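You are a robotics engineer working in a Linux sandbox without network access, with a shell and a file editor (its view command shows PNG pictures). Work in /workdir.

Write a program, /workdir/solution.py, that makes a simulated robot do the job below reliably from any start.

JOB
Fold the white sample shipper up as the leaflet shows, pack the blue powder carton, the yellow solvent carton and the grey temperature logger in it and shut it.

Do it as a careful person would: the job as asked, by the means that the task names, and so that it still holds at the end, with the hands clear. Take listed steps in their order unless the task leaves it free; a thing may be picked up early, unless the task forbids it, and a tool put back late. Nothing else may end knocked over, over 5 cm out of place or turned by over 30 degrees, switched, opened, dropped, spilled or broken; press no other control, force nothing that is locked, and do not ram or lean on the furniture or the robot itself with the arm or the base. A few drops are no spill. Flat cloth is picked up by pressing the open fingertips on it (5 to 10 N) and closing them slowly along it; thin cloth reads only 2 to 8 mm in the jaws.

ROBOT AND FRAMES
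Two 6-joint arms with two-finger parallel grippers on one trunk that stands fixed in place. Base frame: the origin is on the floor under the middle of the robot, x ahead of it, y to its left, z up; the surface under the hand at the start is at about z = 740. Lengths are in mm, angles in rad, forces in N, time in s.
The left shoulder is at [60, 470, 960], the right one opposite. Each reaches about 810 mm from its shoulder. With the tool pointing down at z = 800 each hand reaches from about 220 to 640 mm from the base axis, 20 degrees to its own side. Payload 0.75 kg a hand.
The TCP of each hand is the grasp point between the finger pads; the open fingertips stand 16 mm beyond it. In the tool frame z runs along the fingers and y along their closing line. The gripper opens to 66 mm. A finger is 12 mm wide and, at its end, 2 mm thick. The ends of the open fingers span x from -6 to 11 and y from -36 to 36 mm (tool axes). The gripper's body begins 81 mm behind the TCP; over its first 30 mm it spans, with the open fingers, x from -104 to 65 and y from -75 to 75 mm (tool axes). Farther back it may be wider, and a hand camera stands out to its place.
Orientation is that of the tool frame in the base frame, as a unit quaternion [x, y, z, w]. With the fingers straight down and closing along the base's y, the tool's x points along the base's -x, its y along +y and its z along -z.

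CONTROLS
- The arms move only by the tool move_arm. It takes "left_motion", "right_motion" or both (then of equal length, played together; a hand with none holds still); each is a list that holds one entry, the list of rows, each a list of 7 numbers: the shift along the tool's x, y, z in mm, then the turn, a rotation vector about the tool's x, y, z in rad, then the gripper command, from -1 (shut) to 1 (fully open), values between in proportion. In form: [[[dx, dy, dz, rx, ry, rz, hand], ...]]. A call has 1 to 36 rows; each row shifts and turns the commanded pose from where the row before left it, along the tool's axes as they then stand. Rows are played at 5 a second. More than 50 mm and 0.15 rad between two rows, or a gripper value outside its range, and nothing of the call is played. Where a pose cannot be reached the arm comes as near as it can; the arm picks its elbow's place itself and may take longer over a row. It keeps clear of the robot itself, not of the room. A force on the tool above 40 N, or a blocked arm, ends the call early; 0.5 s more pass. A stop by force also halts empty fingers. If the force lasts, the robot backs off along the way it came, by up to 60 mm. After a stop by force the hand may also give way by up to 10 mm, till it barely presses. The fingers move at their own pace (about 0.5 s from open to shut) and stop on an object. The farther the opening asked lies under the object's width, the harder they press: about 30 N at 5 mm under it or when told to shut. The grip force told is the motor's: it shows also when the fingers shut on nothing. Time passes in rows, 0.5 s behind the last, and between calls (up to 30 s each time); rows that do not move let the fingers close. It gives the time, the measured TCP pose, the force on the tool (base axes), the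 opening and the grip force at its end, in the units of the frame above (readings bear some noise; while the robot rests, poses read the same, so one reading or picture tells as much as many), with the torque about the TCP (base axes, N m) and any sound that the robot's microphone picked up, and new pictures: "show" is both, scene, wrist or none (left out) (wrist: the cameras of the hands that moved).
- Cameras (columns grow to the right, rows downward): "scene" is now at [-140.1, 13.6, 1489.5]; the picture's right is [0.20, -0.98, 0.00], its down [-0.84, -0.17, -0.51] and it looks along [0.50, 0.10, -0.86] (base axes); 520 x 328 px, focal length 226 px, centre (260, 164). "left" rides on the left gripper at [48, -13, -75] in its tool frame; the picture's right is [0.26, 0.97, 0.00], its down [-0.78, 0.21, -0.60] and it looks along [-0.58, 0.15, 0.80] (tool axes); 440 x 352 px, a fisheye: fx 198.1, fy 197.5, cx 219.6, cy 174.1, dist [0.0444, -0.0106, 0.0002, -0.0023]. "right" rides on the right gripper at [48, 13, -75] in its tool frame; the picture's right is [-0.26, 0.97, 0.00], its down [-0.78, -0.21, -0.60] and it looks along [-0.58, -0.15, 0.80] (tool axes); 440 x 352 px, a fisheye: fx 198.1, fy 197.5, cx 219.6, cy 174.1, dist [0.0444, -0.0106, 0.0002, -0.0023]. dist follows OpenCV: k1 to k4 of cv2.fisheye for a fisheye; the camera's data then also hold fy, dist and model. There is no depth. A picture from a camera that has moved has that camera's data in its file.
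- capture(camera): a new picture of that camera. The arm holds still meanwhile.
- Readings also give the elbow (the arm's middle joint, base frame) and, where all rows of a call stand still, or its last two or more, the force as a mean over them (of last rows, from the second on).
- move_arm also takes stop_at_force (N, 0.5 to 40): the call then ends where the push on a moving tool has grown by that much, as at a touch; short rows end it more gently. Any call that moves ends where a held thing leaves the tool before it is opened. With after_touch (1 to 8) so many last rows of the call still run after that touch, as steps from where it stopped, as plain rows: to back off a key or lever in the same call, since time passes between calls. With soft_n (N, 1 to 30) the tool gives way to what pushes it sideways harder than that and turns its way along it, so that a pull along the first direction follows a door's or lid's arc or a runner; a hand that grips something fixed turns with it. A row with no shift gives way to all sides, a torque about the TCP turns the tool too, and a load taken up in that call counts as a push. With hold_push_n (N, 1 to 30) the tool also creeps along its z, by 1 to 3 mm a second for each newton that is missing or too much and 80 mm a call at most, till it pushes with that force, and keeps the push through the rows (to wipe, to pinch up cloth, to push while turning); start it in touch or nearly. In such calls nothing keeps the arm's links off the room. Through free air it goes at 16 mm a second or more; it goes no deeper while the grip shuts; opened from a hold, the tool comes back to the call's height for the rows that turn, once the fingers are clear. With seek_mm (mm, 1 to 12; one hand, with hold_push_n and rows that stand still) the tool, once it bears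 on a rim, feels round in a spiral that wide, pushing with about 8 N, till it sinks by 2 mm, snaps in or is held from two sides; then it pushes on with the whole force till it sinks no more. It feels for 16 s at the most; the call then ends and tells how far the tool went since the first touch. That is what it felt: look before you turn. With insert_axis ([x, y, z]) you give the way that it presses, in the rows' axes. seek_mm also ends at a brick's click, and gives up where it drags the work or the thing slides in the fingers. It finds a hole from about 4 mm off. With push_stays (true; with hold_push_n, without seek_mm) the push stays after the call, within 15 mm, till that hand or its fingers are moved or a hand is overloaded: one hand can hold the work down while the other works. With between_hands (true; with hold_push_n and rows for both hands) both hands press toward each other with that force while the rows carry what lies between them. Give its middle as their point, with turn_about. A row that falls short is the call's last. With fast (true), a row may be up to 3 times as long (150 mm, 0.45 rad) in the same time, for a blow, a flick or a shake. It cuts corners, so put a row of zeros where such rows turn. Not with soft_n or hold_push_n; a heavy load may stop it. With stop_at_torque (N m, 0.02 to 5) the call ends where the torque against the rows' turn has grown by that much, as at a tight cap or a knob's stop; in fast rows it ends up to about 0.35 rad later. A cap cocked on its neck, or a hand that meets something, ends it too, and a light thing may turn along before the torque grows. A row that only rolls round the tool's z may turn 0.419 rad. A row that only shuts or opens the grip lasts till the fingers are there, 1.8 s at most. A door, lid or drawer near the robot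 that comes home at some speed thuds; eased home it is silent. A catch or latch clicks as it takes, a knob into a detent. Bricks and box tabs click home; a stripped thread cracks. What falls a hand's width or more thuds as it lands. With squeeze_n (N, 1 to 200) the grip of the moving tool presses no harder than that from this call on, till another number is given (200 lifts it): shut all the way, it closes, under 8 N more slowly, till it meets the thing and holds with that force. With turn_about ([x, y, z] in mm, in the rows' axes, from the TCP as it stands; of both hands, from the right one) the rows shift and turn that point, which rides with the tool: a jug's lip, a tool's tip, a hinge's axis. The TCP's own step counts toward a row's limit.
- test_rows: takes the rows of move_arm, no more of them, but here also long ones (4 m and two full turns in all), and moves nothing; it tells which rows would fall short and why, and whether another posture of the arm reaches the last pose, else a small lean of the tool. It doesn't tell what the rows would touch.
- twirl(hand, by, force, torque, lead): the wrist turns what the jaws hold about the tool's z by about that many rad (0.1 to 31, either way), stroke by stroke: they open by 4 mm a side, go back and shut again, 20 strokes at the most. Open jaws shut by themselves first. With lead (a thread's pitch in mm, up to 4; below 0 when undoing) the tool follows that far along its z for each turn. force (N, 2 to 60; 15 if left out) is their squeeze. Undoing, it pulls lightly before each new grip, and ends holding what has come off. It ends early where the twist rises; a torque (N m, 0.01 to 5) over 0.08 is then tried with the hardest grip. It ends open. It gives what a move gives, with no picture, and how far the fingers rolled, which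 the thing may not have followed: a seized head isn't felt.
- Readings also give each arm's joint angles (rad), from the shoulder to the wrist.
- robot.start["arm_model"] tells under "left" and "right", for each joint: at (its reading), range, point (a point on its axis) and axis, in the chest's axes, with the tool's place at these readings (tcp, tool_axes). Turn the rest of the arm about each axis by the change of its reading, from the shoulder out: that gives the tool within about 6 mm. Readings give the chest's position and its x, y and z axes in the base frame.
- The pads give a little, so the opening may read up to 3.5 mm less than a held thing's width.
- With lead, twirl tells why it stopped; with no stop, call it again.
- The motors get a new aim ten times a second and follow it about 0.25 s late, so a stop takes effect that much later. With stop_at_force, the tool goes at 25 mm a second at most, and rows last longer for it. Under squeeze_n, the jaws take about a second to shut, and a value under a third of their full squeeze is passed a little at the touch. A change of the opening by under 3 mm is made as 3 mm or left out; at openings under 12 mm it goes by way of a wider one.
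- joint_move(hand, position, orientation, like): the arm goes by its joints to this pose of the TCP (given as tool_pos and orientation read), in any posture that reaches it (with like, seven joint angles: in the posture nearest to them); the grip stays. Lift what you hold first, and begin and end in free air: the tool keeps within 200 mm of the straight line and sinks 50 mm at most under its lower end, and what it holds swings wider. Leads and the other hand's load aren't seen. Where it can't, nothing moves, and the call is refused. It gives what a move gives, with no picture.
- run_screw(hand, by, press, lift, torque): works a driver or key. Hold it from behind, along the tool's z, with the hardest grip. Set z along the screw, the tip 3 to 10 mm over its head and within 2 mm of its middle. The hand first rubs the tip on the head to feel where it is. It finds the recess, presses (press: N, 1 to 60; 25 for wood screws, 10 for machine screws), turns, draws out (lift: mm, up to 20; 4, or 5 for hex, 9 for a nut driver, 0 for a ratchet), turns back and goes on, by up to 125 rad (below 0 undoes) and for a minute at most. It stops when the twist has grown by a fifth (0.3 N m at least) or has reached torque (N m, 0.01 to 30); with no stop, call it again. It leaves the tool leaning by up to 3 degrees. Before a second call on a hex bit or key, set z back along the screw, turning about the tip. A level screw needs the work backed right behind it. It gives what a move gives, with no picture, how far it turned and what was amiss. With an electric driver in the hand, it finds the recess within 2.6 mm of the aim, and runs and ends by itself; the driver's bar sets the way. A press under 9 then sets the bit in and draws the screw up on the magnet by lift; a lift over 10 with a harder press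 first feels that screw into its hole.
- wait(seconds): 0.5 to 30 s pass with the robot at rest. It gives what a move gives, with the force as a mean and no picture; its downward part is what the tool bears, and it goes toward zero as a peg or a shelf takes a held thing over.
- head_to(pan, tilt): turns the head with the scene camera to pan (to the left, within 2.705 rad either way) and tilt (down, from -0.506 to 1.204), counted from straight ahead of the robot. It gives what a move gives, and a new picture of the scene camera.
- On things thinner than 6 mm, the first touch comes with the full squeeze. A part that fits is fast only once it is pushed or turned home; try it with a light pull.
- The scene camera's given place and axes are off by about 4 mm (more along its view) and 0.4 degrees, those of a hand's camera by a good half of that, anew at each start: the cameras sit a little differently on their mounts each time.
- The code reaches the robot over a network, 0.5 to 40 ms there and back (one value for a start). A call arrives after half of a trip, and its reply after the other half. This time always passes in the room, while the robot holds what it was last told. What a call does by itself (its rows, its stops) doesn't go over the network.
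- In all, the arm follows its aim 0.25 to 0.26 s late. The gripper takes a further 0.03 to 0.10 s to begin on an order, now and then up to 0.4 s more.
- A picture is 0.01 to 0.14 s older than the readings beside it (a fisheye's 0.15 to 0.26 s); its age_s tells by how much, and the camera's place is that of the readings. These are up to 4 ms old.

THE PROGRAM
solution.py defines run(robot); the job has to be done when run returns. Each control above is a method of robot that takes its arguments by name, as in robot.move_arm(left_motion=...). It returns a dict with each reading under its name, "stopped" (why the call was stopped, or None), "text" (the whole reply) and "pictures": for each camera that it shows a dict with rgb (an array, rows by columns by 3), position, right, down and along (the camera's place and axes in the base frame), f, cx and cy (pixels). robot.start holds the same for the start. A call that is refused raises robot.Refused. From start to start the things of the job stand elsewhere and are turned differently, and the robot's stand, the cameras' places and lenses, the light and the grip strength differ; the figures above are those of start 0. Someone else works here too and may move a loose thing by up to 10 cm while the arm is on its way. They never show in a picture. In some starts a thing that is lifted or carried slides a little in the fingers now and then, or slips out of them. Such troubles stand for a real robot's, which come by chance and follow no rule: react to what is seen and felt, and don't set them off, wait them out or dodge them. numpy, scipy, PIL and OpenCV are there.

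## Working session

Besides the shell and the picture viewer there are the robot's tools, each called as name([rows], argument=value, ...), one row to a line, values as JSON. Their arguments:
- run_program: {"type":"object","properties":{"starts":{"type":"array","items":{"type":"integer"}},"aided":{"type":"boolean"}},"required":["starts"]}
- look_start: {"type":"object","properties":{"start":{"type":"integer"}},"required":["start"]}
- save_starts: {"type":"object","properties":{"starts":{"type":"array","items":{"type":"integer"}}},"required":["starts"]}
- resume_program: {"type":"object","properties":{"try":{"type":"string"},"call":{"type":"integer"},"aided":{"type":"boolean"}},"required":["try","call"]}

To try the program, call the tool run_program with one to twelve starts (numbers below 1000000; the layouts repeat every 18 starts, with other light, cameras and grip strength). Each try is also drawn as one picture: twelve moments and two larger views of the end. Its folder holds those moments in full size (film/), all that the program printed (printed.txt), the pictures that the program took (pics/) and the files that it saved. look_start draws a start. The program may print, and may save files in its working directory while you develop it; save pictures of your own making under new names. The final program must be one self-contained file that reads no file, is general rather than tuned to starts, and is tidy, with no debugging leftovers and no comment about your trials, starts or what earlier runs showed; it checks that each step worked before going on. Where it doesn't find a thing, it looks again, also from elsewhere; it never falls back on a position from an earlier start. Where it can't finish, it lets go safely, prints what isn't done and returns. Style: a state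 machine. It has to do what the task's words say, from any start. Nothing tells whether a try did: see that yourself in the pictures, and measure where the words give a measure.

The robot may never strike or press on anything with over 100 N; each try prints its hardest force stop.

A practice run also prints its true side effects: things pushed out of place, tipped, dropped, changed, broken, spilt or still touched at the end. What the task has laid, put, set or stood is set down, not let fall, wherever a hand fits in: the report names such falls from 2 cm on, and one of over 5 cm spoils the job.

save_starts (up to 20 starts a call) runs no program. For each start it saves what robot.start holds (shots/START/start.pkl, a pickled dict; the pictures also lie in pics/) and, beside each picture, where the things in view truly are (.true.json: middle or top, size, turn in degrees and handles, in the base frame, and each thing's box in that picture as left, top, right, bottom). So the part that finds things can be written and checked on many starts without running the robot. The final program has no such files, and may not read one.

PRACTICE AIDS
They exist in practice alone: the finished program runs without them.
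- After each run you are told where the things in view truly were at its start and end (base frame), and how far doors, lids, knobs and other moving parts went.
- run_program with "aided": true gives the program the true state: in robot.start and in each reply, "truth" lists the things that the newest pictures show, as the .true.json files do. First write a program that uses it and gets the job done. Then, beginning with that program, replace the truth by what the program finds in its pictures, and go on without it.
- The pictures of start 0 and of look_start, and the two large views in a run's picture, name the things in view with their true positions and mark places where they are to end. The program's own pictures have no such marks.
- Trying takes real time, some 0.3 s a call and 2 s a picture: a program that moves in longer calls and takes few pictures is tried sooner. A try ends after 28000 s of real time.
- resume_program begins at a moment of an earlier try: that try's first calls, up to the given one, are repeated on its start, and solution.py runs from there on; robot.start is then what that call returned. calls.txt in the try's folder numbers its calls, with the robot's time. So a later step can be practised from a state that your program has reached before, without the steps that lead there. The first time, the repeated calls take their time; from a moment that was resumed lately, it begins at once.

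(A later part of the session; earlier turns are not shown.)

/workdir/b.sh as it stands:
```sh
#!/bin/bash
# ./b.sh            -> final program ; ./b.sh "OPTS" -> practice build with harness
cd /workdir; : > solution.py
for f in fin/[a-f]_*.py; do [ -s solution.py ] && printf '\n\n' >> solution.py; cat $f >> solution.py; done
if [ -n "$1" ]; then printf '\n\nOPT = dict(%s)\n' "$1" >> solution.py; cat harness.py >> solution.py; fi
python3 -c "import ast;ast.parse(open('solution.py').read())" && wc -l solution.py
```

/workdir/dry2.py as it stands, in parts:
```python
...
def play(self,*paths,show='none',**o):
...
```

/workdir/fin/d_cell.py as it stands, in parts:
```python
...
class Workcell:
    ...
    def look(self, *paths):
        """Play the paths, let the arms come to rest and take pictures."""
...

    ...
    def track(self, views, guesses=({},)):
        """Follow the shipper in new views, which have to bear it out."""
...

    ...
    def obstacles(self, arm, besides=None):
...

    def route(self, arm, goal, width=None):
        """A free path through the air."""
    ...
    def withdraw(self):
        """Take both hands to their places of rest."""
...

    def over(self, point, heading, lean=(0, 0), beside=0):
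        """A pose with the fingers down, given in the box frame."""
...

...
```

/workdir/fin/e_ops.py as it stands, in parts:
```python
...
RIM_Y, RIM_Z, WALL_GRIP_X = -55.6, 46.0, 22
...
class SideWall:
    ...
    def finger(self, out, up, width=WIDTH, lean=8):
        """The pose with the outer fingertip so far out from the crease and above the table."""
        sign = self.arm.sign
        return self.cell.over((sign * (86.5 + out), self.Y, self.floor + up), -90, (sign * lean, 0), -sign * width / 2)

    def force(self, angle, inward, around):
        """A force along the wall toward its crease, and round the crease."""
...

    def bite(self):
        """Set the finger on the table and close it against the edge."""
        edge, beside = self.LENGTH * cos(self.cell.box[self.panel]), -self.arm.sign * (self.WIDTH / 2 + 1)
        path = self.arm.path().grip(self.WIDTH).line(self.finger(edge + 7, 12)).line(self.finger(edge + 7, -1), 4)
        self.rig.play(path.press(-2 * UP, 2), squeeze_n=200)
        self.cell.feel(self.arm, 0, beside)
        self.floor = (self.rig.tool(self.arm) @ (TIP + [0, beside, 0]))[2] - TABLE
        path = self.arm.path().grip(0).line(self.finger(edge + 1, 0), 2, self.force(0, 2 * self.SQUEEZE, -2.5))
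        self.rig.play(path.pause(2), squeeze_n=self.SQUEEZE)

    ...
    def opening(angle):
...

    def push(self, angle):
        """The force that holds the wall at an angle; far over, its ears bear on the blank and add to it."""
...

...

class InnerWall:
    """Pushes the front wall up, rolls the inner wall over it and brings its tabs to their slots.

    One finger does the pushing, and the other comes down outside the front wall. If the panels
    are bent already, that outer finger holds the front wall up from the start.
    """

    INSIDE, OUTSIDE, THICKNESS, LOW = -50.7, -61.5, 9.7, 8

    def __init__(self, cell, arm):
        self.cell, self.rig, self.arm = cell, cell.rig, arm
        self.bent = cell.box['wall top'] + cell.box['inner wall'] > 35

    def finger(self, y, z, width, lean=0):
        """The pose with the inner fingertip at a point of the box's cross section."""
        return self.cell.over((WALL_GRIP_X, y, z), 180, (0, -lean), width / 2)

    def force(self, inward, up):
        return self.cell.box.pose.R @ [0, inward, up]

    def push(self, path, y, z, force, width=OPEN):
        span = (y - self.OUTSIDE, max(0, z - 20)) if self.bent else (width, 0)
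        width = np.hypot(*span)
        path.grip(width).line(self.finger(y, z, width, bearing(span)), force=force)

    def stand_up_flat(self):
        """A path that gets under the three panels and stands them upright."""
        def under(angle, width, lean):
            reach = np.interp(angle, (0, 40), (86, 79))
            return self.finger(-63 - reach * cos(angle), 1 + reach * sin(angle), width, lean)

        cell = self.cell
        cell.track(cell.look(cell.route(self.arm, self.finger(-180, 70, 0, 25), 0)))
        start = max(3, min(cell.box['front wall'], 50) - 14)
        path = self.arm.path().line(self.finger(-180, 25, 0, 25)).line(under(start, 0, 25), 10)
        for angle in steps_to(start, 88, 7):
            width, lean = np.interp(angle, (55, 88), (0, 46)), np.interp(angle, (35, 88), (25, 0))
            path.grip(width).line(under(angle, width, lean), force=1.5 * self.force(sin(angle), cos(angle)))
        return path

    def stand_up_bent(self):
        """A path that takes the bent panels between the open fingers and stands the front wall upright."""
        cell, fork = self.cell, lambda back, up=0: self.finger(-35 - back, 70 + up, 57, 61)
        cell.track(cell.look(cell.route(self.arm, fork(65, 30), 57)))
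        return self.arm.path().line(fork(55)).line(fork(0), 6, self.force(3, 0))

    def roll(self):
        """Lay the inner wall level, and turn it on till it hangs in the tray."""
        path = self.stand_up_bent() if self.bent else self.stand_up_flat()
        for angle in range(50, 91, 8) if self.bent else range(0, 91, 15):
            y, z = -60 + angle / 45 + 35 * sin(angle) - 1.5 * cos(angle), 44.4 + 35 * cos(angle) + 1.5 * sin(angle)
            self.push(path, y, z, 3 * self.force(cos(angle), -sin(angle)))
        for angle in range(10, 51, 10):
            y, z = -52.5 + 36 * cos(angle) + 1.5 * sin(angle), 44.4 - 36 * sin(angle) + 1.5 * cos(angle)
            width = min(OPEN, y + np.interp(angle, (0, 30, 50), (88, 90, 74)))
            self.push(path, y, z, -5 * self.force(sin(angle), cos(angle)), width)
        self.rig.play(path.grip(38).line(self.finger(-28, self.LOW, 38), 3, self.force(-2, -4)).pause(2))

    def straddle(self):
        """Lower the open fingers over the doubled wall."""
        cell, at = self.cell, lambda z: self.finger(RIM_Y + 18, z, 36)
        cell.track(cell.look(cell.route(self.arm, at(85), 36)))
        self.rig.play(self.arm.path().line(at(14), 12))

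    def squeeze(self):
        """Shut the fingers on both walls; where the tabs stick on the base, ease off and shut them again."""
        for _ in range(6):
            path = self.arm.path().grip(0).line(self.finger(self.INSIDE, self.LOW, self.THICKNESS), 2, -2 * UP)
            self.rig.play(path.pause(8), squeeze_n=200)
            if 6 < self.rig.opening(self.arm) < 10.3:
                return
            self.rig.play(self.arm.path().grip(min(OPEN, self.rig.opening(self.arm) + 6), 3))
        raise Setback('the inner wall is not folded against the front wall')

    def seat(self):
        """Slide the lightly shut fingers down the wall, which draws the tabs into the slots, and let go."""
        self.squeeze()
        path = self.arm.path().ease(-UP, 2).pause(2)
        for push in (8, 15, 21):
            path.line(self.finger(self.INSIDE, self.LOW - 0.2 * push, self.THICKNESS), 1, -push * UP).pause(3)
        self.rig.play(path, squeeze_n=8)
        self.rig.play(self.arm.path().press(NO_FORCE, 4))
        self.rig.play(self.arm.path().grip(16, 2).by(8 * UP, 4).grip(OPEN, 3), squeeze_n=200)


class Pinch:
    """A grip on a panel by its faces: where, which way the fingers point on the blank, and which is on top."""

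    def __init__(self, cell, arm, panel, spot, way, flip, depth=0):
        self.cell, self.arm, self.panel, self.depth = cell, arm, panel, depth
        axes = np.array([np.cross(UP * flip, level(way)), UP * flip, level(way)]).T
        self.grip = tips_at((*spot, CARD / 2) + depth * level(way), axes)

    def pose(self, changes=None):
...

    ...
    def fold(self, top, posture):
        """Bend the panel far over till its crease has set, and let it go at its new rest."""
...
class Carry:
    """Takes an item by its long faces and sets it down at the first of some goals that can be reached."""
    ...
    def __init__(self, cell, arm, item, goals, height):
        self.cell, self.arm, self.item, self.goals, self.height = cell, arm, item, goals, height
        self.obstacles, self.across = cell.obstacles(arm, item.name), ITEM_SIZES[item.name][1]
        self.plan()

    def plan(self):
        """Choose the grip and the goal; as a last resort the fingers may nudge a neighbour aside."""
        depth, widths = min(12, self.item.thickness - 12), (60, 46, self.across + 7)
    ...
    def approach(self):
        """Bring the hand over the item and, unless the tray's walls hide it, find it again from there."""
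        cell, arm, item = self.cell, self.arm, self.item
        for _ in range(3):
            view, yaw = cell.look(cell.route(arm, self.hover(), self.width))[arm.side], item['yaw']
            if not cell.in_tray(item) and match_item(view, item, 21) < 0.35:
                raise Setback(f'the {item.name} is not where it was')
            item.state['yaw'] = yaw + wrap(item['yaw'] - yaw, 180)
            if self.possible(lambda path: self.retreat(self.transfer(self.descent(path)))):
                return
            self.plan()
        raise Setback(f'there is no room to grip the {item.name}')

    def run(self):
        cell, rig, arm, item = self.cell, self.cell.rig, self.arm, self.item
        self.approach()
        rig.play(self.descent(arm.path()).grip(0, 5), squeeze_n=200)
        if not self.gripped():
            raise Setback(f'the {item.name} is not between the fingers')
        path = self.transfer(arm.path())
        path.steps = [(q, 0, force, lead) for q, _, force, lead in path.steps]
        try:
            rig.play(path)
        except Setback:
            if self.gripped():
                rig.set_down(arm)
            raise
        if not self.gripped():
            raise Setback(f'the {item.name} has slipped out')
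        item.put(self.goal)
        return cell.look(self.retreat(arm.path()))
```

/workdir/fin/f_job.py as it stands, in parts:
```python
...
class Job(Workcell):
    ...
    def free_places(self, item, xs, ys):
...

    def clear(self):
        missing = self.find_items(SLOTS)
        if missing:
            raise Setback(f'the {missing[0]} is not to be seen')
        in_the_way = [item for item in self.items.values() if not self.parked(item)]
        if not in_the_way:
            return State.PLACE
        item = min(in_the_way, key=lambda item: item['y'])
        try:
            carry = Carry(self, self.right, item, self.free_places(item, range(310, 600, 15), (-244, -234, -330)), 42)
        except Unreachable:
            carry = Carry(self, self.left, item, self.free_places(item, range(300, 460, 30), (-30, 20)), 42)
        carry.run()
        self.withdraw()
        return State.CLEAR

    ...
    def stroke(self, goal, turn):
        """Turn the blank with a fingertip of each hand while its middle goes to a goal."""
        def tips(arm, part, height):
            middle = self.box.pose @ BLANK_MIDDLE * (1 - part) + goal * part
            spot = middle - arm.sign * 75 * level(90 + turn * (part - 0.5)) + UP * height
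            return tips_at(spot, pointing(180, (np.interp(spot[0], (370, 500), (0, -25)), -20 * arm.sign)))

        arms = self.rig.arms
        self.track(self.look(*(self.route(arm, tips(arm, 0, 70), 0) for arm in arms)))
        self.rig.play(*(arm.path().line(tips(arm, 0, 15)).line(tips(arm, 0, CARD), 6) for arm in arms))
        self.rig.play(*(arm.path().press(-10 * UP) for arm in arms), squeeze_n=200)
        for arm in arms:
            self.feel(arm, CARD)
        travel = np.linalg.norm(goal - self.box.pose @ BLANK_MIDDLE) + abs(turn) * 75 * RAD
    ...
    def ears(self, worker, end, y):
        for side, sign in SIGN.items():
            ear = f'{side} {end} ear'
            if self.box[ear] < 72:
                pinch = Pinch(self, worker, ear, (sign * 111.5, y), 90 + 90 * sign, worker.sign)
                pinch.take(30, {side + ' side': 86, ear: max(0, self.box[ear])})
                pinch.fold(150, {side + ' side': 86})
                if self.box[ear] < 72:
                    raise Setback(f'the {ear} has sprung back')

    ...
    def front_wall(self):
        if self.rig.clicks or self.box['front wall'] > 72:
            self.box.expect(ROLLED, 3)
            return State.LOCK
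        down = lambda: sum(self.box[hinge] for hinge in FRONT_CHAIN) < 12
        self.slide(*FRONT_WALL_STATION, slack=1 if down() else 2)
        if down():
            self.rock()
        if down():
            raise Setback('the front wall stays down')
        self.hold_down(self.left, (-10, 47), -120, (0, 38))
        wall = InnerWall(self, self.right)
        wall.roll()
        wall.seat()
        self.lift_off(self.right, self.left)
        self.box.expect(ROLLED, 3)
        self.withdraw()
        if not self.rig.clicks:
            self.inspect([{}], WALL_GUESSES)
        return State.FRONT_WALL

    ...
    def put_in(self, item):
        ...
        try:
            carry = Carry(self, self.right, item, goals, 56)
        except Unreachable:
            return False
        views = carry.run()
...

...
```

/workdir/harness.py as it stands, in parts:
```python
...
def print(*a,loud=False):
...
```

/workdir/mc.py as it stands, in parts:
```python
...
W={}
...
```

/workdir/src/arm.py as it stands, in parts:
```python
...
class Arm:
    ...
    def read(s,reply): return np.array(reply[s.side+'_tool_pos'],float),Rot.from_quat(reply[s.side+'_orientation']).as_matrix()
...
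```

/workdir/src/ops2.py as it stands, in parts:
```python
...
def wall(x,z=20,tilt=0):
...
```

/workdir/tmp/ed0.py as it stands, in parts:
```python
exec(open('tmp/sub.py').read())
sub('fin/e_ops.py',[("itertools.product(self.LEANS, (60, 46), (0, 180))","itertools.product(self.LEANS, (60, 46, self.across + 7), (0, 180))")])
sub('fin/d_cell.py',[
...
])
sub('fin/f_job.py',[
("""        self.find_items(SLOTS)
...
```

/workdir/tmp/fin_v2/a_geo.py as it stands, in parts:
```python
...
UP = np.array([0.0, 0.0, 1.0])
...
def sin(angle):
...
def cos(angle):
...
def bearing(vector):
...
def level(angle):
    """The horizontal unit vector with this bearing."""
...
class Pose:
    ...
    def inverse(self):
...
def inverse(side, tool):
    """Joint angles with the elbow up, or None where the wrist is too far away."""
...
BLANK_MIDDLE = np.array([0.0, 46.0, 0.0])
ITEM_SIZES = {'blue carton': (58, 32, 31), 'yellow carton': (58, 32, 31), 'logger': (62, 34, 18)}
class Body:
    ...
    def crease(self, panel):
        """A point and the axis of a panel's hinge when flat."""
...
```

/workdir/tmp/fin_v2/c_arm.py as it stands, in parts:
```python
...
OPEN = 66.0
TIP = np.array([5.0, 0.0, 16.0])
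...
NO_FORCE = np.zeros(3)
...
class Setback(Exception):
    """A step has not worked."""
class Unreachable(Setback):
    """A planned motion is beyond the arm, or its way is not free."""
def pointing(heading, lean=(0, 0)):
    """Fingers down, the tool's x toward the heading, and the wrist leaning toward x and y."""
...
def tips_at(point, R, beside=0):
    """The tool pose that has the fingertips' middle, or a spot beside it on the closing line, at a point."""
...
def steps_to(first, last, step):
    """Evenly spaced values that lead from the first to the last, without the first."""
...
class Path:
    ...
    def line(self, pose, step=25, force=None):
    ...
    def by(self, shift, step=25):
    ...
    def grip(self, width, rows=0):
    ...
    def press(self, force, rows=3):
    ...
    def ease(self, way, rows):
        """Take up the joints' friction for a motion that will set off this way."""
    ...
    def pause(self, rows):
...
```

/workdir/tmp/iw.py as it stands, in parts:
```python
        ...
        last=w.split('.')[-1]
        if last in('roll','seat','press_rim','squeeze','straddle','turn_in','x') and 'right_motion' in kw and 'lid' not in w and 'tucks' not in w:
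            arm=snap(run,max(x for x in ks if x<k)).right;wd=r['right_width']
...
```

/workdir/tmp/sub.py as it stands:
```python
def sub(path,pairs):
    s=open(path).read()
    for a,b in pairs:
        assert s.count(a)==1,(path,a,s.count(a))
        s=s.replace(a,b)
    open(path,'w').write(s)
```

```bash
cd /workdir && cat > tmp/ed.py <<'EOF'
exec(open('tmp/sub.py').read())
sub('fin/e_ops.py',[("""        for angle in range(50, 91, 8) if self.bent else range(0, 91, 15):
            y, z = -60 + angle / 45 + 35 * sin(angle) - 1.5 * cos(angle), 44.4 + 35 * cos(angle) + 1.5 * sin(angle)
            self.push(path, y, z, 3 * self.force(cos(angle), -sin(angle)))
        for angle in range(10, 51, 10):
            y, z = -52.5 + 36 * cos(angle) + 1.5 * sin(angle), 44.4 - 36 * sin(angle) + 1.5 * cos(angle)
""","""        for angle in range(50, 91, 8) if self.bent else range(0, 91, 15):
            reach = 35 - self.bent * (angle - 50) / 5
            y, z = -60 + angle / 45 + reach * sin(angle) - 1.5 * cos(angle), 44.4 + reach * cos(angle) + 1.5 * sin(angle)
            self.push(path, y, z, 3 * self.force(cos(angle), -sin(angle)))
        for angle in range(10, 51, 10):
            reach = 36 - self.bent * np.interp(angle, (25, 50), (9, 2))
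            y, z = -52.5 + reach * cos(angle) + 1.5 * sin(angle), 44.4 - reach * sin(angle) + 1.5 * cos(angle)
"""),
("""        self.obstacles, self.across = cell.obstacles(arm, item.name), ITEM_SIZES[item.name][1]
        self.plan()
""","""        self.obstacles, self.across = cell.obstacles(arm, item.name), ITEM_SIZES[item.name][1]
        self.width = self.grip = self.goal = self.least_gap = None
"""),
("""        for _ in range(3):
            view, yaw = cell.look""","""        for _ in range(3):
            self.plan()
            view, yaw = cell.look"""),
("""                return
            self.plan()
        raise Setback(f'there is no room to grip the {item.name}')
""","""                return self
        raise Unreachable(f'there is no room to grip the {item.name}')
"""),
("""        self.approach()
        rig.play(""","""        rig.play(""")])
sub('fin/f_job.py',[("""            carry = Carry(self, self.right, item, self.free_places(item, range(310, 600, 15), (-244, -234, -330)), 42)
        except Unreachable:
            carry = Carry(self, self.left, item, self.free_places(item, range(300, 460, 30), (-30, 20)), 42)
""","""            places = self.free_places(item, range(310, 600, 15), (-244, -234, -330))
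            carry = Carry(self, self.right, item, places, 42).approach()
        except Unreachable:
            self.withdraw()
            places = self.free_places(item, range(300, 460, 30), (-30, 20))
            carry = Carry(self, self.left, item, places, 42).approach()
"""),
("""            carry = Carry(self, self.right, item, goals, 56)
        except Unreachable:
""","""            carry = Carry(self, self.right, item, goals, 56).approach()
        except Unreachable:
"""),
("""pinch.fold(150, {side + ' side': 86})""","""pinch.fold(150, {side + ' side': 83})"""),
("""        def tips(arm, part, height):
            middle = self.box.pose @ BLANK_MIDDLE * (1 - part) + goal * part
            spot = middle - arm.sign * 75 * level(90 + turn * (part - 0.5)) + UP * height
            return tips_at(spot, pointing(180, (np.interp(spot[0], (370, 500), (0, -25)), -20 * arm.sign)))

        arms = self.rig.arms
""","""        def tips(arm, part, height):
            middle = self.box.pose @ BLANK_MIDDLE * (1 - part) + goal * part
            spot = middle + (aside - arm.sign * 75) * level(90 + turn * (part - 0.5)) + UP * height
            return tips_at(spot, pointing(180, (np.interp(spot[0], (370, 500), (0, -25)), -20 * arm.sign)))

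        def off_crease(shift):
            across = (shift + np.array([-75, 75])) * sin(90 - turn / 2 - self.box['yaw'])
            return min(13, *abs(BLANK_MIDDLE[1] + across - self.box.crease('lid')[0][1]))

        arms, aside = self.rig.arms, max((0, -10, 10, -20, 20), key=off_crease)
""")])
EOF
python3 tmp/ed.py; grep -n "Carry" dry2.py mc.py; ./b.sh "resume='061_start107/snap176', setbacks=0, stop='LID', show=['roll'], split=3"
```

```text
2173 solution.py
```

resume_program(try="061_start107", call=176, aided=true)

```text
start 107: the program ran to its end; ended at 581 s after 15 calls; force stops 0; side effects: shipper is still touched; shipper front is still touched; shipper inner is still touched; picture: runs/064_start107/film.png
truly, at the start (base frame, mm): white sample shipper middle [320.0, 231.0, 741.0], turned -84.0 degrees; blue powder carton middle [241.0, -142.0, 755.0], turned 34.0 degrees; white sample shipper inside top [322.0, 231.0, 743.0], turned -84.0 degrees; yellow solvent carton middle [456.0, -21.0, 755.0], turned 104.0 degrees; grey temperature logger middle [318.0, 14.0, 749.0], turned -83.0 degrees; white sample shipper right front ear middle [249.0, 115.0, 741.0], turned to -0.0 degrees (shut 90.0, open 0.0); white sample shipper right side middle [332.0, 123.0, 741.0], turned to 0.0 degrees (shut 90.0, open 0.0); white sample shipper right back ear middle [411.0, 132.0, 741.0], turned to 0.0 degrees (shut 90.0, open 0.0); white sample shipper left back ear middle [388.0, 347.0, 741.0], turned to 0.0 degrees (shut 90.0, open 0.0); white sample shipper left side middle [308.0, 338.0, 741.0], turned to 0.0 degrees (shut 90.0, open 0.0); white sample shipper back wall middle [400.0, 239.0, 741.0], turned to -0.0 degrees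 (shut 90.0, open 0.0); white sample shipper left lid wing middle [468.0, 345.0, 741.0], turned to 0.0 degrees (shut 90.0, open 0.0); white sample shipper left front ear middle [226.0, 329.0, 741.0], turned to -0.0 degrees (shut 90.0, open 0.0); white sample shipper front wall middle [240.0, 222.0, 741.0], turned to -0.0 degrees (shut 90.0, open 0.0); white sample shipper wall top middle [215.0, 219.0, 741.0], turned to -0.0 degrees (shut 90.0, open 0.0); white sample shipper inner wall middle [191.0, 217.0, 741.0], turned to 0.0 degrees (shut 90.0, open 0.0)
truly, at the end (base frame, mm): white sample shipper middle [378.0, 26.0, 741.0], turned 0.0 degrees; blue powder carton middle [307.0, -244.0, 755.0], turned 0.0 degrees; white sample shipper inside top [378.0, 27.0, 743.0], turned 0.0 degrees; yellow solvent carton middle [398.0, -245.0, 755.0], turned -179.0 degrees; grey temperature logger middle [491.0, -245.0, 749.0], turned 0.0 degrees; white sample shipper back wall middle [379.0, 106.0, 742.0], turned to 0.7 degrees (shut 90.0, open 0.0); white sample shipper inner wall middle [378.0, -21.0, 781.0], turned to 83.3 degrees (shut 90.0, open 0.0); white sample shipper right front ear middle [437.0, -29.0, 762.0], turned to 92.9 degrees (shut 90.0, open 0.0); white sample shipper wall top middle [378.0, -43.0, 786.0], turned to 43.4 degrees (shut 90.0, open 0.0); white sample shipper front wall middle [378.0, -39.0, 763.0], turned to 75.4 degrees (shut 90.0, open 0.0); white sample shipper left back ear middle [317.0, 83.0, 762.0], turned to 86.9 degrees (shut 90.0, open 0.0); white sample shipper right back ear middle [440.0, 82.0, 762.0], turned to 87.1 degrees (shut 90.0, open 0.0); white sample shipper right side middle [464.0, 25.0, 763.0], turned to 91.5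 degrees (shut 90.0, open 0.0); white sample shipper left front ear middle [319.0, -29.0, 762.0], turned to 92.1 degrees (shut 90.0, open 0.0); white sample shipper lid middle [380.0, 182.0, 742.0], turned to -0.2 degrees (shut 90.0, open 0.0); white sample shipper left side middle [292.0, 26.0, 763.0], turned to 91.1 degrees (shut 90.0, open 0.0)
truly, parts that move: white sample shipper right front ear turns from 90 (shut) to 0 (open) degrees: -0 at the start, -0 to 92.9 on the way, 92.9 at the end; white sample shipper right side turns from 90 (shut) to 0 (open) degrees: 0 at the start, 0 to 91.5 on the way, 91.5 at the end; white sample shipper right back ear turns from 90 (shut) to 0 (open) degrees: 0 at the start, 0 to 87.2 on the way, 87.1 at the end; white sample shipper left back ear turns from 90 (shut) to 0 (open) degrees: 0 at the start, 0 to 86.9 on the way, 86.9 at the end; white sample shipper left side turns from 90 (shut) to 0 (open) degrees: 0 at the start, 0 to 91.1 on the way, 91.1 at the end; white sample shipper back wall turns from 90 (shut) to 0 (open) degrees: -0 at the start, -0.3 to 1.6 on the way, 0.7 at the end; white sample shipper left lid wing turns from 90 (shut) to 0 (open) degrees: 0 at the start, 0 to 0.9 on the way, 0.8 at the end; white sample shipper left front ear turns from 90 (shut) to 0 (open) degrees: -0 at the start, -0 to 92.1 on the way, 92.1 at the end
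191 SETBACK [('front_wall', 1790), ('roll', 1378), ('play', 990)]
END t=581 real=99 at 378 26 0 err 4 1 -1 RFE93(-4) LS91(-6) RS92(-3) LFE92(-3) LBE87(+0) RBE87(+0) FW75(-24) WT43(+3) IW83(-19)
```

```bash
cd /workdir && N=20 python3 tmp/iw.py '064_*'; tail -4 runs/064_start107/log.txt | cut -c1-200; python3 mo.py 064_start107 0.8 4 183r 185r 186r 187r 188r 189r 190r 191r
```

```text
start107 185ro (-82,69)(-109,20) w56.6 F51 T53 I59 | 186ro (-63,69)(-91,20) w56.6 F51 T53 I59 | 187ro (-46,70)(-74,21) w56.6 F51 T53 I59 | 188ro (-33,70)(-60,20) w56.8 F81 T53 I59 | 189ro (-31,51)(-63,12) w50.4 F64 T53 I59 | 190ro (-33,40)(-63,15) w39.3 F72 T55 I68 | 191ro (-28,34)(-64,18) w39.6 F75 T43 I83 STOP
191 SETBACK [('front_wall', 1790), ('roll', 1378), ('play', 990)]
a move ended early: stopped in row 3 (right hand): the held thing left the tool; the commanded pose is now the measured one
halted
END t=581 real=99 at 378 26 0 err 4 1 -1 RFE93(-4) LS91(-6) RS92(-3) LFE92(-3) LBE87(+0) RBE87(+0) FW75(-24) WT43(+3) IW83(-19)
```

View /workdir/tmp/a.png

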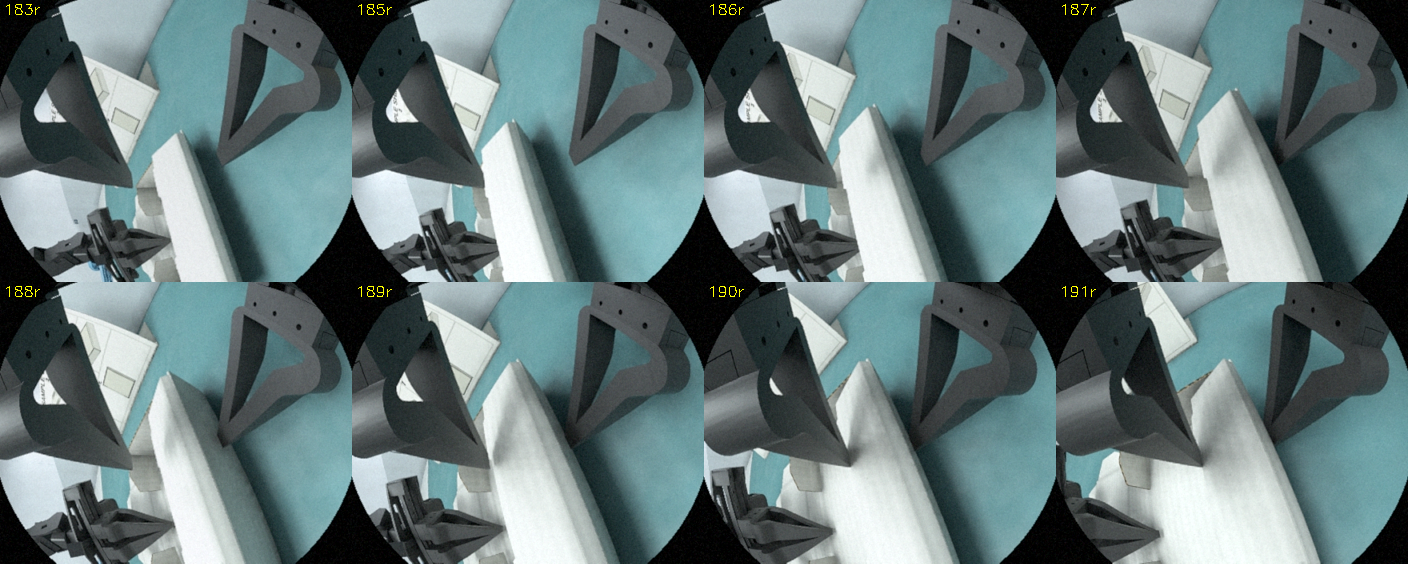

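```bash
cd /workdir && cat > tmp/ed.py <<'EOF'
exec(open('tmp/sub.py').read())
sub('fin/e_ops.py',[("""        span = (y - self.OUTSIDE, max(0, z - 20)) if self.bent else (width, 0)
""","""        span = (y - np.interp(z, (20, 35), self.OUTSIDE), max(0, z - 32)) if self.bent else (width, 0)
"""),
("INSIDE, OUTSIDE, THICKNESS, LOW = -50.7, -61.5, 9.7, 8","INSIDE, OUTSIDE, THICKNESS, LOW = -50.7, (-62, -57), 9.7, 8"),
("""        cell, fork = self.cell, lambda back, up=0: self.finger(-35 - back, 70 + up, 57, 61)
        cell.track(cell.look(cell.route(self.arm, fork(65, 30), 57)))
        return self.arm.path().line(fork(55)).line(fork(0), 6, self.force(3, 0))
""","""        cell, fork = self.cell, lambda back, up=0: self.finger(-33 - back, 71 + up, 46, 58)
        cell.track(cell.look(cell.route(self.arm, fork(65, 30), 46)))
        path = self.arm.path().line(fork(60, -4)).line(fork(30, -7), 10).line(fork(12, -2), 6, self.force(4, 0))
        return path.line(fork(0), 4, self.force(6, 0)).pause(2)
"""),
("""        path.grip(width).line(self.finger(y, z, width, bearing(span)), force=force)
""","""        path.grip(width).line(self.finger(y, z, width, bearing(span)), force=force + self.bent * self.force(5, 0))
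""")])
EOF
python3 tmp/ed.py; ./b.sh "resume='061_start107/snap176', setbacks=0, stop='LID', show=['roll'], split=3"
```

```text
2174 solution.py
```

resume_program(try="061_start107", call=176, aided=true)

```text
start 107: the program ran to its end; ended at 639 s after 35 calls; force stops 0; side effects: none; picture: runs/065_start107/film.png
truly, at the start (base frame, mm): white sample shipper middle [320.0, 231.0, 741.0], turned -84.0 degrees; blue powder carton middle [241.0, -142.0, 755.0], turned 34.0 degrees; white sample shipper inside top [322.0, 231.0, 743.0], turned -84.0 degrees; yellow solvent carton middle [456.0, -21.0, 755.0], turned 104.0 degrees; grey temperature logger middle [318.0, 14.0, 749.0], turned -83.0 degrees; white sample shipper right front ear middle [249.0, 115.0, 741.0], turned to -0.0 degrees (shut 90.0, open 0.0); white sample shipper right side middle [332.0, 123.0, 741.0], turned to 0.0 degrees (shut 90.0, open 0.0); white sample shipper right back ear middle [411.0, 132.0, 741.0], turned to 0.0 degrees (shut 90.0, open 0.0); white sample shipper left back ear middle [388.0, 347.0, 741.0], turned to 0.0 degrees (shut 90.0, open 0.0); white sample shipper left side middle [308.0, 338.0, 741.0], turned to 0.0 degrees (shut 90.0, open 0.0); white sample shipper back wall middle [400.0, 239.0, 741.0], turned to -0.0 degrees (shut 90.0, open 0.0); white sample shipper left lid wing middle [468.0, 345.0, 741.0], turned to 0.0 degrees (shut 90.0, open 0.0); white sample shipper left front ear middle [226.0, 329.0, 741.0], turned to -0.0 degrees (shut 90.0, open 0.0); white sample shipper front wall middle [240.0, 222.0, 741.0], turned to -0.0 degrees (shut 90.0, open 0.0); white sample shipper wall top middle [215.0, 219.0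, 741.0], turned to -0.0 degrees (shut 90.0, open 0.0); white sample shipper inner wall middle [191.0, 217.0, 741.0], turned to 0.0 degrees (shut 90.0, open 0.0)
truly, at the end (base frame, mm): white sample shipper middle [378.0, 28.0, 741.0], turned 0.0 degrees; blue powder carton middle [307.0, -244.0, 755.0], turned 0.0 degrees; white sample shipper inside top [378.0, 29.0, 743.0], turned 0.0 degrees; yellow solvent carton middle [398.0, -245.0, 755.0], turned -179.0 degrees; grey temperature logger middle [491.0, -245.0, 749.0], turned 0.0 degrees; white sample shipper lid flap middle [378.0, 255.0, 742.0], turned to 0.5 degrees (shut 90.0, open 0.0); white sample shipper left lid wing middle [280.0, 187.0, 742.0], turned to 0.8 degrees (shut 90.0, open 0.0); white sample shipper lid middle [378.0, 184.0, 742.0], turned to 0.2 degrees (shut 90.0, open 0.0); white sample shipper right lid wing middle [476.0, 186.0, 742.0], turned to 0.7 degrees (shut 90.0, open 0.0); white sample shipper left back ear middle [316.0, 85.0, 763.0], turned to 86.8 degrees (shut 90.0, open 0.0); white sample shipper back wall middle [378.0, 108.0, 742.0], turned to 0.0 degrees (shut 90.0, open 0.0)
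truly, parts that move: white sample shipper right front ear turns from 90 (shut) to 0 (open) degrees: -0 at the start, -0 to 91.9 on the way, 89.6 at the end; white sample shipper right side turns from 90 (shut) to 0 (open) degrees: 0 at the start, 0 to 89.7 on the way, 89.4 at the end; white sample shipper right back ear turns from 90 (shut) to 0 (open) degrees: 0 at the start, 0 to 87.1 on the way, 87.1 at the end; white sample shipper left back ear turns from 90 (shut) to 0 (open) degrees: 0 at the start, 0 to 86.9 on the way, 86.8 at the end; white sample shipper left side turns from 90 (shut) to 0 (open) degrees: 0 at the start, 0 to 89.2 on the way, 89.2 at the end; white sample shipper back wall turns from 90 (shut) to 0 (open) degrees: -0 at the start, -0.1 to 1.1 on the way, 0 at the end; white sample shipper left lid wing turns from 90 (shut) to 0 (open) degrees: 0 at the start, 0 to 0.8 on the way, 0.8 at the end; white sample shipper left front ear turns from 90 (shut) to 0 (open) degrees: -0 at the start, -0 to 92 on the way, 89.6 at the end
209 lock.press_rim heard: click, click
END t=639 real=84 at 378 28 0 err 5 2 -0 RFE90(-1) LS89(-0) RS89(-0) LFE90(-1) LBE87(+0) RBE87(-0) FW89(+1) WT91(-9) IW88(+9)
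```

```bash
cd /workdir && N=20 python3 tmp/iw.py '065_*'
```

```text
start107 185ro (-83,65)(-107,27) w45.5 F51 T53 I59 | 186ro (-60,63)(-84,24) w45.5 F51 T53 I59 | 187ro (-46,68)(-70,29) w45.6 F66 T53 I59 | 188ro (-34,70)(-58,31) w45.9 F88 T53 I59 | 189ro (-34,69)(-58,29) w46.3 F91 T53 I59 | 190ro (-32,59)(-58,27) w40.9 F91 T53 I59 | 191ro (-30,47)(-58,29) w33.2 F91 T53 I59 up1 | 192ro (-26,36)(-59,27) w34.2 F88 T56 I62 | 193ro (-28,30)(-58,28) w30.0 F91 T63 I68 | 194ro (-28,15)(-61,15) w33.6 F87 T70 I76 | 195ro (-28,7)(-66,7) w37.8 F87 T68 I82 | 196ro (-29,3)(-67,4) w37.8 F87 T69 I82 | 197sq (-49,3)(-57,3) w8.4 F90 T70 I110 up1 | 198se (-50,3)(-59,3) w9.0 F90 T72 I108 | 199se (-49,3)(-58,3) w9.0 F90 T72 I108 | 200se (-23,12)(-89,13) w65.9 F90 T74 I105 | 208pr (-52,90)(-52,90) w0.0 F90 T74 I104 up1 | 209pr (-52,46)(-52,46) w0.0 F89 T91 I88 up2!!
```

```bash
cd /workdir; ./b.sh "resume='061_start107/snap194', setbacks=1, stop='LID'"
```

```text
2174 solution.py
```

resume_program(try="061_start107", call=194, aided=true)

```text
start 107: the program ran to its end; ended at 896 s after 81 calls; force stops 1, the hardest at 40 N; side effects: shipper is still touched; shipper front is still touched; shipper inner is still touched; picture: runs/066_start107/film.png
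truly, at the start (base frame, mm): white sample shipper middle [320.0, 231.0, 741.0], turned -84.0 degrees; blue powder carton middle [241.0, -142.0, 755.0], turned 34.0 degrees; white sample shipper inside top [322.0, 231.0, 743.0], turned -84.0 degrees; yellow solvent carton middle [456.0, -21.0, 755.0], turned 104.0 degrees; grey temperature logger middle [318.0, 14.0, 749.0], turned -83.0 degrees; white sample shipper right front ear middle [249.0, 115.0, 741.0], turned to -0.0 degrees (shut 90.0, open 0.0); white sample shipper right side middle [332.0, 123.0, 741.0], turned to 0.0 degrees (shut 90.0, open 0.0); white sample shipper right back ear middle [411.0, 132.0, 741.0], turned to 0.0 degrees (shut 90.0, open 0.0); white sample shipper left back ear middle [388.0, 347.0, 741.0], turned to 0.0 degrees (shut 90.0, open 0.0); white sample shipper left side middle [308.0, 338.0, 741.0], turned to 0.0 degrees (shut 90.0, open 0.0); white sample shipper back wall middle [400.0, 239.0, 741.0], turned to -0.0 degrees (shut 90.0, open 0.0); white sample shipper left lid wing middle [468.0, 345.0, 741.0], turned to 0.0 degrees (shut 90.0, open 0.0); white sample shipper left front ear middle [226.0, 329.0, 741.0], turned to -0.0 degrees (shut 90.0, open 0.0); white sample shipper front wall middle [240.0, 222.0, 741.0], turned to -0.0 degrees (shut 90.0, open 0.0); white sample shipper wall top middle [215.0, 219.0, 741.0], turned to -0.0 degrees (shut 90.0, open 0.0); white sample shipper inner wall middle [191.0, 217.0, 741.0], turned to 0.0 degrees (shut 90.0, open 0.0)
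truly, at the end (base frame, mm): white sample shipper middle [370.0, 43.0, 742.0], turned -5.0 degrees; blue powder carton middle [307.0, -244.0, 755.0], turned 0.0 degrees; white sample shipper inside top [371.0, 45.0, 743.0], turned -5.0 degrees; yellow solvent carton middle [398.0, -245.0, 755.0], turned -179.0 degrees; grey temperature logger middle [491.0, -245.0, 749.0], turned 0.0 degrees; white sample shipper front wall middle [365.0, -16.0, 763.0], turned to 90.7 degrees (shut 90.0, open 0.0); white sample shipper inner wall middle [366.0, -7.0, 769.0], turned to 127.7 degrees (shut 90.0, open 0.0); white sample shipper back wall middle [378.0, 123.0, 742.0], turned to 0.0 degrees (shut 90.0, open 0.0); white sample shipper right front ear middle [425.0, -18.0, 763.0], turned to 90.0 degrees (shut 90.0, open 0.0); white sample shipper wall top middle [365.0, -13.0, 787.0], turned to 41.7 degrees (shut 90.0, open 0.0); white sample shipper left back ear middle [313.0, 105.0, 764.0], turned to 86.7 degrees (shut 90.0, open 0.0); white sample shipper right back ear middle [438.0, 94.0, 763.0], turned to 87.0 degrees (shut 90.0, open 0.0); white sample shipper right side middle [457.0, 35.0, 763.0], turned to 89.6 degrees (shut 90.0, open 0.0); white sample shipper left front ear middle [306.0, -7.0, 764.0], turned to 89.9 degrees (shut 90.0, open 0.0); white sample shipper left side middle [284.0, 51.0, 763.0], turned to 88.6 degrees (shut 90.0, open 0.0); white sample shipper lid middle [385.0, 199.0, 742.0], turned to -0.3 degrees (shut 90.0, open 0.0)
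truly, parts that move: white sample shipper right front ear turns from 90 (shut) to 0 (open) degrees: -0 at the start, -0 to 90.2 on the way, 90 at the end; white sample shipper right side turns from 90 (shut) to 0 (open) degrees: 0 at the start, 0 to 92.1 on the way, 89.6 at the end; white sample shipper right back ear turns from 90 (shut) to 0 (open) degrees: 0 at the start, 0 to 87.1 on the way, 87 at the end; white sample shipper left back ear turns from 90 (shut) to 0 (open) degrees: 0 at the start, 0 to 86.9 on the way, 86.7 at the end; white sample shipper left side turns from 90 (shut) to 0 (open) degrees: 0 at the start, 0 to 89.8 on the way, 88.6 at the end; white sample shipper back wall turns from 90 (shut) to 0 (open) degrees: -0 at the start, -0 to 2.2 on the way, 0 at the end; white sample shipper left lid wing turns from 90 (shut) to 0 (open) degrees: 0 at the start, 0 to 0.8 on the way, 0.7 at the end; white sample shipper left front ear turns from 90 (shut) to 0 (open) degrees: -0 at the start, -0 to 90 on the way, 89.9 at the end
210 SETBACK [('front_wall', 1792), ('seat', 1399), ('squeeze', 1395)]
Setback while raising the front wall: the inner wall is not folded against the front wall.
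275 SETBACK [('front_wall', 1792), ('seat', 1399), ('squeeze', 1391), ('play', 990)]
END t=896 real=283 at 370 43 -5 err 5 1 0 RFE90(-1) LS89(-3) RS90(+0) LFE90(+0) LBE87(-0) RBE87(-0) FW91(-42) WT42(-7) IW128(-60)
```

```bash
cd /workdir && N=20 python3 tmp/iw.py '066_*'
```

```text
start107 198ro (-26,5)(-65,5) w38.9 F86 T49 I93 | 199sq (-31,3)(-58,3) w27.2 F88 T27 I121 up1 | 200sq (-29,3)(-63,3) w34.2 F86 T34 I110 | 201sq (-35,2)(-58,2) w23.7 F90 T20 I133 | 202sq (-29,5)(-60,5) w30.7 F86 T29 I115 | 203sq (-35,4)(-58,4) w23.4 F90 T18 I135 up1 | 204sq (-29,4)(-60,4) w30.5 F87 T26 I118 up1 | 205sq (-34,5)(-58,5) w23.4 F90 T16 I137 up2 | 206sq (-30,5)(-60,5) w30.2 F86 T26 I118 | 207sq (-34,4)(-58,4) w23.2 F90 T15 I137 up1 | 208sq (-29,6)(-59,6) w30.0 F87 T25 I121 | 209sq (-34,6)(-57,6) w23.4 F90 T14 I138 up3 | 210sq (-29,7)(-59,7) w30.4 F87 T24 I120 | 225ro (-29,6)(-67,6) w38.6 F86 T36 I109 | 226sq (-50,3)(-59,3) w8.3 F91 T58 I121 | 227se (-50,2)(-58,2) w8.7 F91 T60 I120 | 228se (-49,2)(-58,2) w8.7 F91 T60 I120 | 229se (-19,13)(-85,13) w65.7 F52 T19 I82 | 240ro (-29,3)(-68,3) w38.6 F86 T36 I109 | 241sq (-39,3)(-58,3) w19.0 F90 T28 I132
```

```bash
cd /workdir && python3 - <<'EOF'
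s=open('fin/e_ops.py').read()
a=s.index('class InnerWall:');b=s.index('class Pinch:')
s=s[:a]+'''class InnerWall:
    """Pushes the front wall up, rolls the inner wall over it and brings its tabs to their slots.

    One finger does the pushing, and the other comes down outside the front wall. If the panels
    are bent already, that outer finger holds the front wall up from the start.
    """

    INSIDE, THICKNESS, LOW = -50.7, 9.7, 8

    def __init__(self, cell, arm):
        self.cell, self.rig, self.arm = cell, cell.rig, arm

    def finger(self, y, z, width, lean=0):
        """The pose with the inner fingertip at a point of the box's cross section."""
        return self.cell.over((WALL_GRIP_X, y, z), 180, (0, -lean), width / 2)

    def force(self, inward, up):
        return self.cell.box.pose.R @ [0, inward, up]

    @staticmethod
    def on_face(angle, reach):
        """The point of the inner wall at a reach from its crease, when it has turned so far from upright."""
        crease = np.interp(angle, (0, 90, 100), (-60, -58, -52.5))
        return crease + reach * sin(angle) - 1.5 * cos(angle), 44.4 + reach * cos(angle) + 1.5 * sin(angle)

    def roll_flat(self):
        """Get under the three flat panels, stand them upright, and turn the inner wall till it hangs in the tray."""
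        def under(angle, width, lean):
            reach = np.interp(angle, (0, 40), (86, 79))
            return self.finger(-63 - reach * cos(angle), 1 + reach * sin(angle), width, lean)

        cell = self.cell
        cell.track(cell.look(cell.route(self.arm, self.finger(-180, 70, 0, 25), 0)))
        start = max(3, min(cell.box['front wall'], 50) - 14)
        path = self.arm.path().line(self.finger(-180, 25, 0, 25)).line(under(start, 0, 25), 10)
        for angle in steps_to(start, 88, 7):
            width, lean = np.interp(angle, (55, 88), (0, 46)), np.interp(angle, (35, 88), (25, 0))
            path.grip(width).line(under(angle, width, lean), force=1.5 * self.force(sin(angle), cos(angle)))
        for angle in (*range(0, 90, 15), *range(90, 141, 10)):
            y, z = self.on_face(angle, 35 if angle <= 90 else 36)
            width = min(OPEN, y + np.interp(angle, (60, 90, 120, 140), (140, 88, 90, 74)))
            push = self.force(cos(angle), -sin(angle)) * (3 if angle <= 90 else 5)
            path.grip(width).line(self.finger(y, z, width), force=push)
        self.rig.play(path.grip(38).line(self.finger(-28, self.LOW, 38), 3, self.force(-2, -4)).pause(2))

    def roll_bent(self):
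        """Take the bent panels between the open fingers, stand the front wall upright and turn the inner wall in."""
        cell, fork = self.cell, lambda back, up=0: self.finger(-33 - back, 71 + up, 46, 58)
        cell.track(cell.look(cell.route(self.arm, fork(65, 30), 46)))
        path = self.arm.path().line(fork(60, -4)).line(fork(30, -7), 10).line(fork(12, -2), 6, self.force(4, 0))
        path.line(fork(0), 4, self.force(6, 0)).pause(2)
        for angle in range(50, 141, 10):
            y, z = self.on_face(angle, np.interp(angle, (50, 90, 115, 140), (35, 27, 27, 34)))
            span = (y - np.interp(z, (20, 35), (-62, -57)), max(0, z - 32))
            width, push = np.hypot(*span), self.force(5 + 3 * cos(angle), -3 * sin(angle))
            path.grip(width).line(self.finger(y, z, width, bearing(span)), force=push)
        self.rig.play(path.grip(38).line(self.finger(-28, self.LOW + 2, 38), 3, NO_FORCE).pause(2))

    def straddle(self):
        """Lower the open fingers over the doubled wall."""
        cell, at = self.cell, lambda z: self.finger(RIM_Y + 18, z, 36)
        cell.track(cell.look(cell.route(self.arm, at(85), 36)))
        self.rig.play(self.arm.path().line(at(self.LOW + 4), 12))

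    def squeeze(self):
        """Shut the fingers low on both walls; where the tabs stick on the base, ease off and shut them again."""
        height = (self.cell.box.pose.inverse() @ (self.arm.path().pose @ TIP))[2]
        for _ in range(5):
            path = self.arm.path().grip(0).line(self.finger(self.INSIDE, height, self.THICKNESS), 2, self.arm.force / 2)
            self.rig.play(path.pause(8), squeeze_n=200)
            if 6 < self.rig.opening(self.arm) < 10.3:
                return height
            self.rig.play(self.arm.path().grip(min(OPEN, self.rig.opening(self.arm) + 6), 3))
            height = self.LOW - 1
        raise Setback('the inner wall is not folded against the front wall')

    def seat(self):
        """Slide the lightly shut fingers down the wall, which draws the tabs into the slots, and let go."""
        height = self.squeeze()
        path = self.arm.path().ease(-UP, 2).pause(2)
        for push in (8, 15, 21):
            z = np.interp(push, (0, 21), (height, 3.8))
            path.line(self.finger(self.INSIDE, z, self.THICKNESS), 1, -push * UP).pause(3)
        self.rig.play(path, squeeze_n=8)
        self.rig.play(self.arm.path().press(NO_FORCE, 4))
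        self.rig.play(self.arm.path().grip(16, 2).by(8 * UP, 4).grip(OPEN, 3), squeeze_n=200)


'''+s[b:]
open('fin/e_ops.py','w').write(s)
EOF
cat > tmp/ed.py <<'EOF'
exec(open('tmp/sub.py').read())
sub('fin/f_job.py',[("""        wall.roll()
""","""        if self.box['wall top'] + self.box['inner wall'] > 35:
            wall.roll_bent()
        else:
            wall.roll_flat()
""")])
sub('tmp/iw.py',[("in('roll',","in('roll','roll_flat','roll_bent',")])
sub('fin/e_ops.py',[("2, self.arm.force / 2)","2, self.arm.force * UP / 2)")])
EOF
python3 tmp/ed.py; python3 - <<'EOF'
import numpy as np
s=lambda a:np.sin(np.radians(a));c=lambda a:np.cos(np.radians(a))
old=[(-60+a/45+35*s(a)-1.5*c(a),44.4+35*c(a)+1.5*s(a),66,3*c(a),-3*s(a)) for a in range(0,91,15)]
for a in range(10,51,10):
    y,z=-52.5+36*c(a)+1.5*s(a),44.4-36*s(a)+1.5*c(a);old.append((y,z,min(66,y+np.interp(a,(0,30,50),(88,90,74))),-5*s(a),-5*c(a)))
new=[]
for a in (*range(0,90,15),*range(90,141,10)):
    r=35 if a<=90 else 36;k=3 if a<=90 else 5
    y,z=np.interp(a,(0,90,100),(-60,-58,-52.5))+r*s(a)-1.5*c(a),44.4+r*c(a)+1.5*s(a);new.append((y,z,min(66,y+np.interp(a,(60,90,120,140),(140,88,90,74))),k*c(a),-k*s(a)))
print(abs(np.array(old)-new).max(0))
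EOF
./b.sh "resume='061_start107/snap194', setbacks=1, stop='LID'"
```

```text
[3.55271368e-15 3.55271368e-15 1.00000000e+00 4.44089210e-16
 8.88178420e-16]
2177 solution.py
```

resume_program(try="061_start107", call=194, aided=true)

```text
start 107: the program ran to its end; ended at 833 s after 62 calls; force stops 0; side effects: shipper is still touched; shipper inner is still touched; picture: runs/067_start107/film.png
truly, at the start (base frame, mm): white sample shipper middle [320.0, 231.0, 741.0], turned -84.0 degrees; blue powder carton middle [241.0, -142.0, 755.0], turned 34.0 degrees; white sample shipper inside top [322.0, 231.0, 743.0], turned -84.0 degrees; yellow solvent carton middle [456.0, -21.0, 755.0], turned 104.0 degrees; grey temperature logger middle [318.0, 14.0, 749.0], turned -83.0 degrees; white sample shipper right front ear middle [249.0, 115.0, 741.0], turned to -0.0 degrees (shut 90.0, open 0.0); white sample shipper right side middle [332.0, 123.0, 741.0], turned to 0.0 degrees (shut 90.0, open 0.0); white sample shipper right back ear middle [411.0, 132.0, 741.0], turned to 0.0 degrees (shut 90.0, open 0.0); white sample shipper left back ear middle [388.0, 347.0, 741.0], turned to 0.0 degrees (shut 90.0, open 0.0); white sample shipper left side middle [308.0, 338.0, 741.0], turned to 0.0 degrees (shut 90.0, open 0.0); white sample shipper back wall middle [400.0, 239.0, 741.0], turned to -0.0 degrees (shut 90.0, open 0.0); white sample shipper left lid wing middle [468.0, 345.0, 741.0], turned to 0.0 degrees (shut 90.0, open 0.0); white sample shipper left front ear middle [226.0, 329.0, 741.0], turned to -0.0 degrees (shut 90.0, open 0.0); white sample shipper front wall middle [240.0, 222.0, 741.0], turned to -0.0 degrees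 (shut 90.0, open 0.0); white sample shipper wall top middle [215.0, 219.0, 741.0], turned to -0.0 degrees (shut 90.0, open 0.0); white sample shipper inner wall middle [191.0, 217.0, 741.0], turned to 0.0 degrees (shut 90.0, open 0.0)
truly, at the end (base frame, mm): white sample shipper middle [383.0, 28.0, 741.0], turned 0.0 degrees; blue powder carton middle [307.0, -244.0, 755.0], turned 0.0 degrees; white sample shipper inside top [383.0, 29.0, 743.0], turned 0.0 degrees; yellow solvent carton middle [398.0, -245.0, 755.0], turned -179.0 degrees; grey temperature logger middle [491.0, -245.0, 749.0], turned 0.0 degrees; white sample shipper front wall middle [384.0, -32.0, 763.0], turned to 88.1 degrees (shut 90.0, open 0.0); white sample shipper inner wall middle [383.0, -19.0, 772.0], turned to 118.1 degrees (shut 90.0, open 0.0); white sample shipper back wall middle [383.0, 108.0, 742.0], turned to 0.6 degrees (shut 90.0, open 0.0); white sample shipper right front ear middle [443.0, -28.0, 763.0], turned to 89.5 degrees (shut 90.0, open 0.0); white sample shipper wall top middle [384.0, -31.0, 787.0], turned to 34.4 degrees (shut 90.0, open 0.0); white sample shipper left back ear middle [321.0, 84.0, 763.0], turned to 86.8 degrees (shut 90.0, open 0.0); white sample shipper right back ear middle [445.0, 85.0, 763.0], turned to 87.1 degrees (shut 90.0, open 0.0); white sample shipper right side middle [470.0, 28.0, 763.0], turned to 89.5 degrees (shut 90.0, open 0.0); white sample shipper left front ear middle [324.0, -29.0, 763.0], turned to 89.4 degrees (shut 90.0, open 0.0); white sample shipper left side middle [296.0, 27.0, 763.0], turned to 89.3 degrees (shut 90.0, open 0.0); white sample shipper lid middle [382.0, 184.0, 742.0], turned to -0.2 degrees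 (shut 90.0, open 0.0)
truly, parts that move: white sample shipper right front ear turns from 90 (shut) to 0 (open) degrees: -0 at the start, -0 to 91.1 on the way, 89.5 at the end; white sample shipper right side turns from 90 (shut) to 0 (open) degrees: 0 at the start, 0 to 89.7 on the way, 89.5 at the end; white sample shipper right back ear turns from 90 (shut) to 0 (open) degrees: 0 at the start, 0 to 87.1 on the way, 87.1 at the end; white sample shipper left back ear turns from 90 (shut) to 0 (open) degrees: 0 at the start, 0 to 86.8 on the way, 86.8 at the end; white sample shipper left side turns from 90 (shut) to 0 (open) degrees: 0 at the start, 0 to 89.4 on the way, 89.3 at the end; white sample shipper back wall turns from 90 (shut) to 0 (open) degrees: -0 at the start, -0 to 1.2 on the way, 0.6 at the end; white sample shipper left lid wing turns from 90 (shut) to 0 (open) degrees: 0 at the start, 0 to 0.8 on the way, 0.7 at the end; white sample shipper left front ear turns from 90 (shut) to 0 (open) degrees: -0 at the start, -0 to 90.6 on the way, 89.4 at the end
214 SETBACK [('front_wall', 1792), ('roll_bent', 1376), ('play', 990)]
Setback while raising the front wall: a move ended early: stopped in row 25 (right hand): the held thing left the tool; the commanded pose is now the measured one.
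256 SETBACK [('front_wall', 1795), ('seat', 1398), ('squeeze', 1394)]
END t=833 real=146 at 383 28 0 err 6 4 1 RFE90(-0) LS89(-4) RS90(-0) LFE89(+0) LBE87(-0) RBE87(+0) FW88(-40) WT34(+1) IW118(-64)
```

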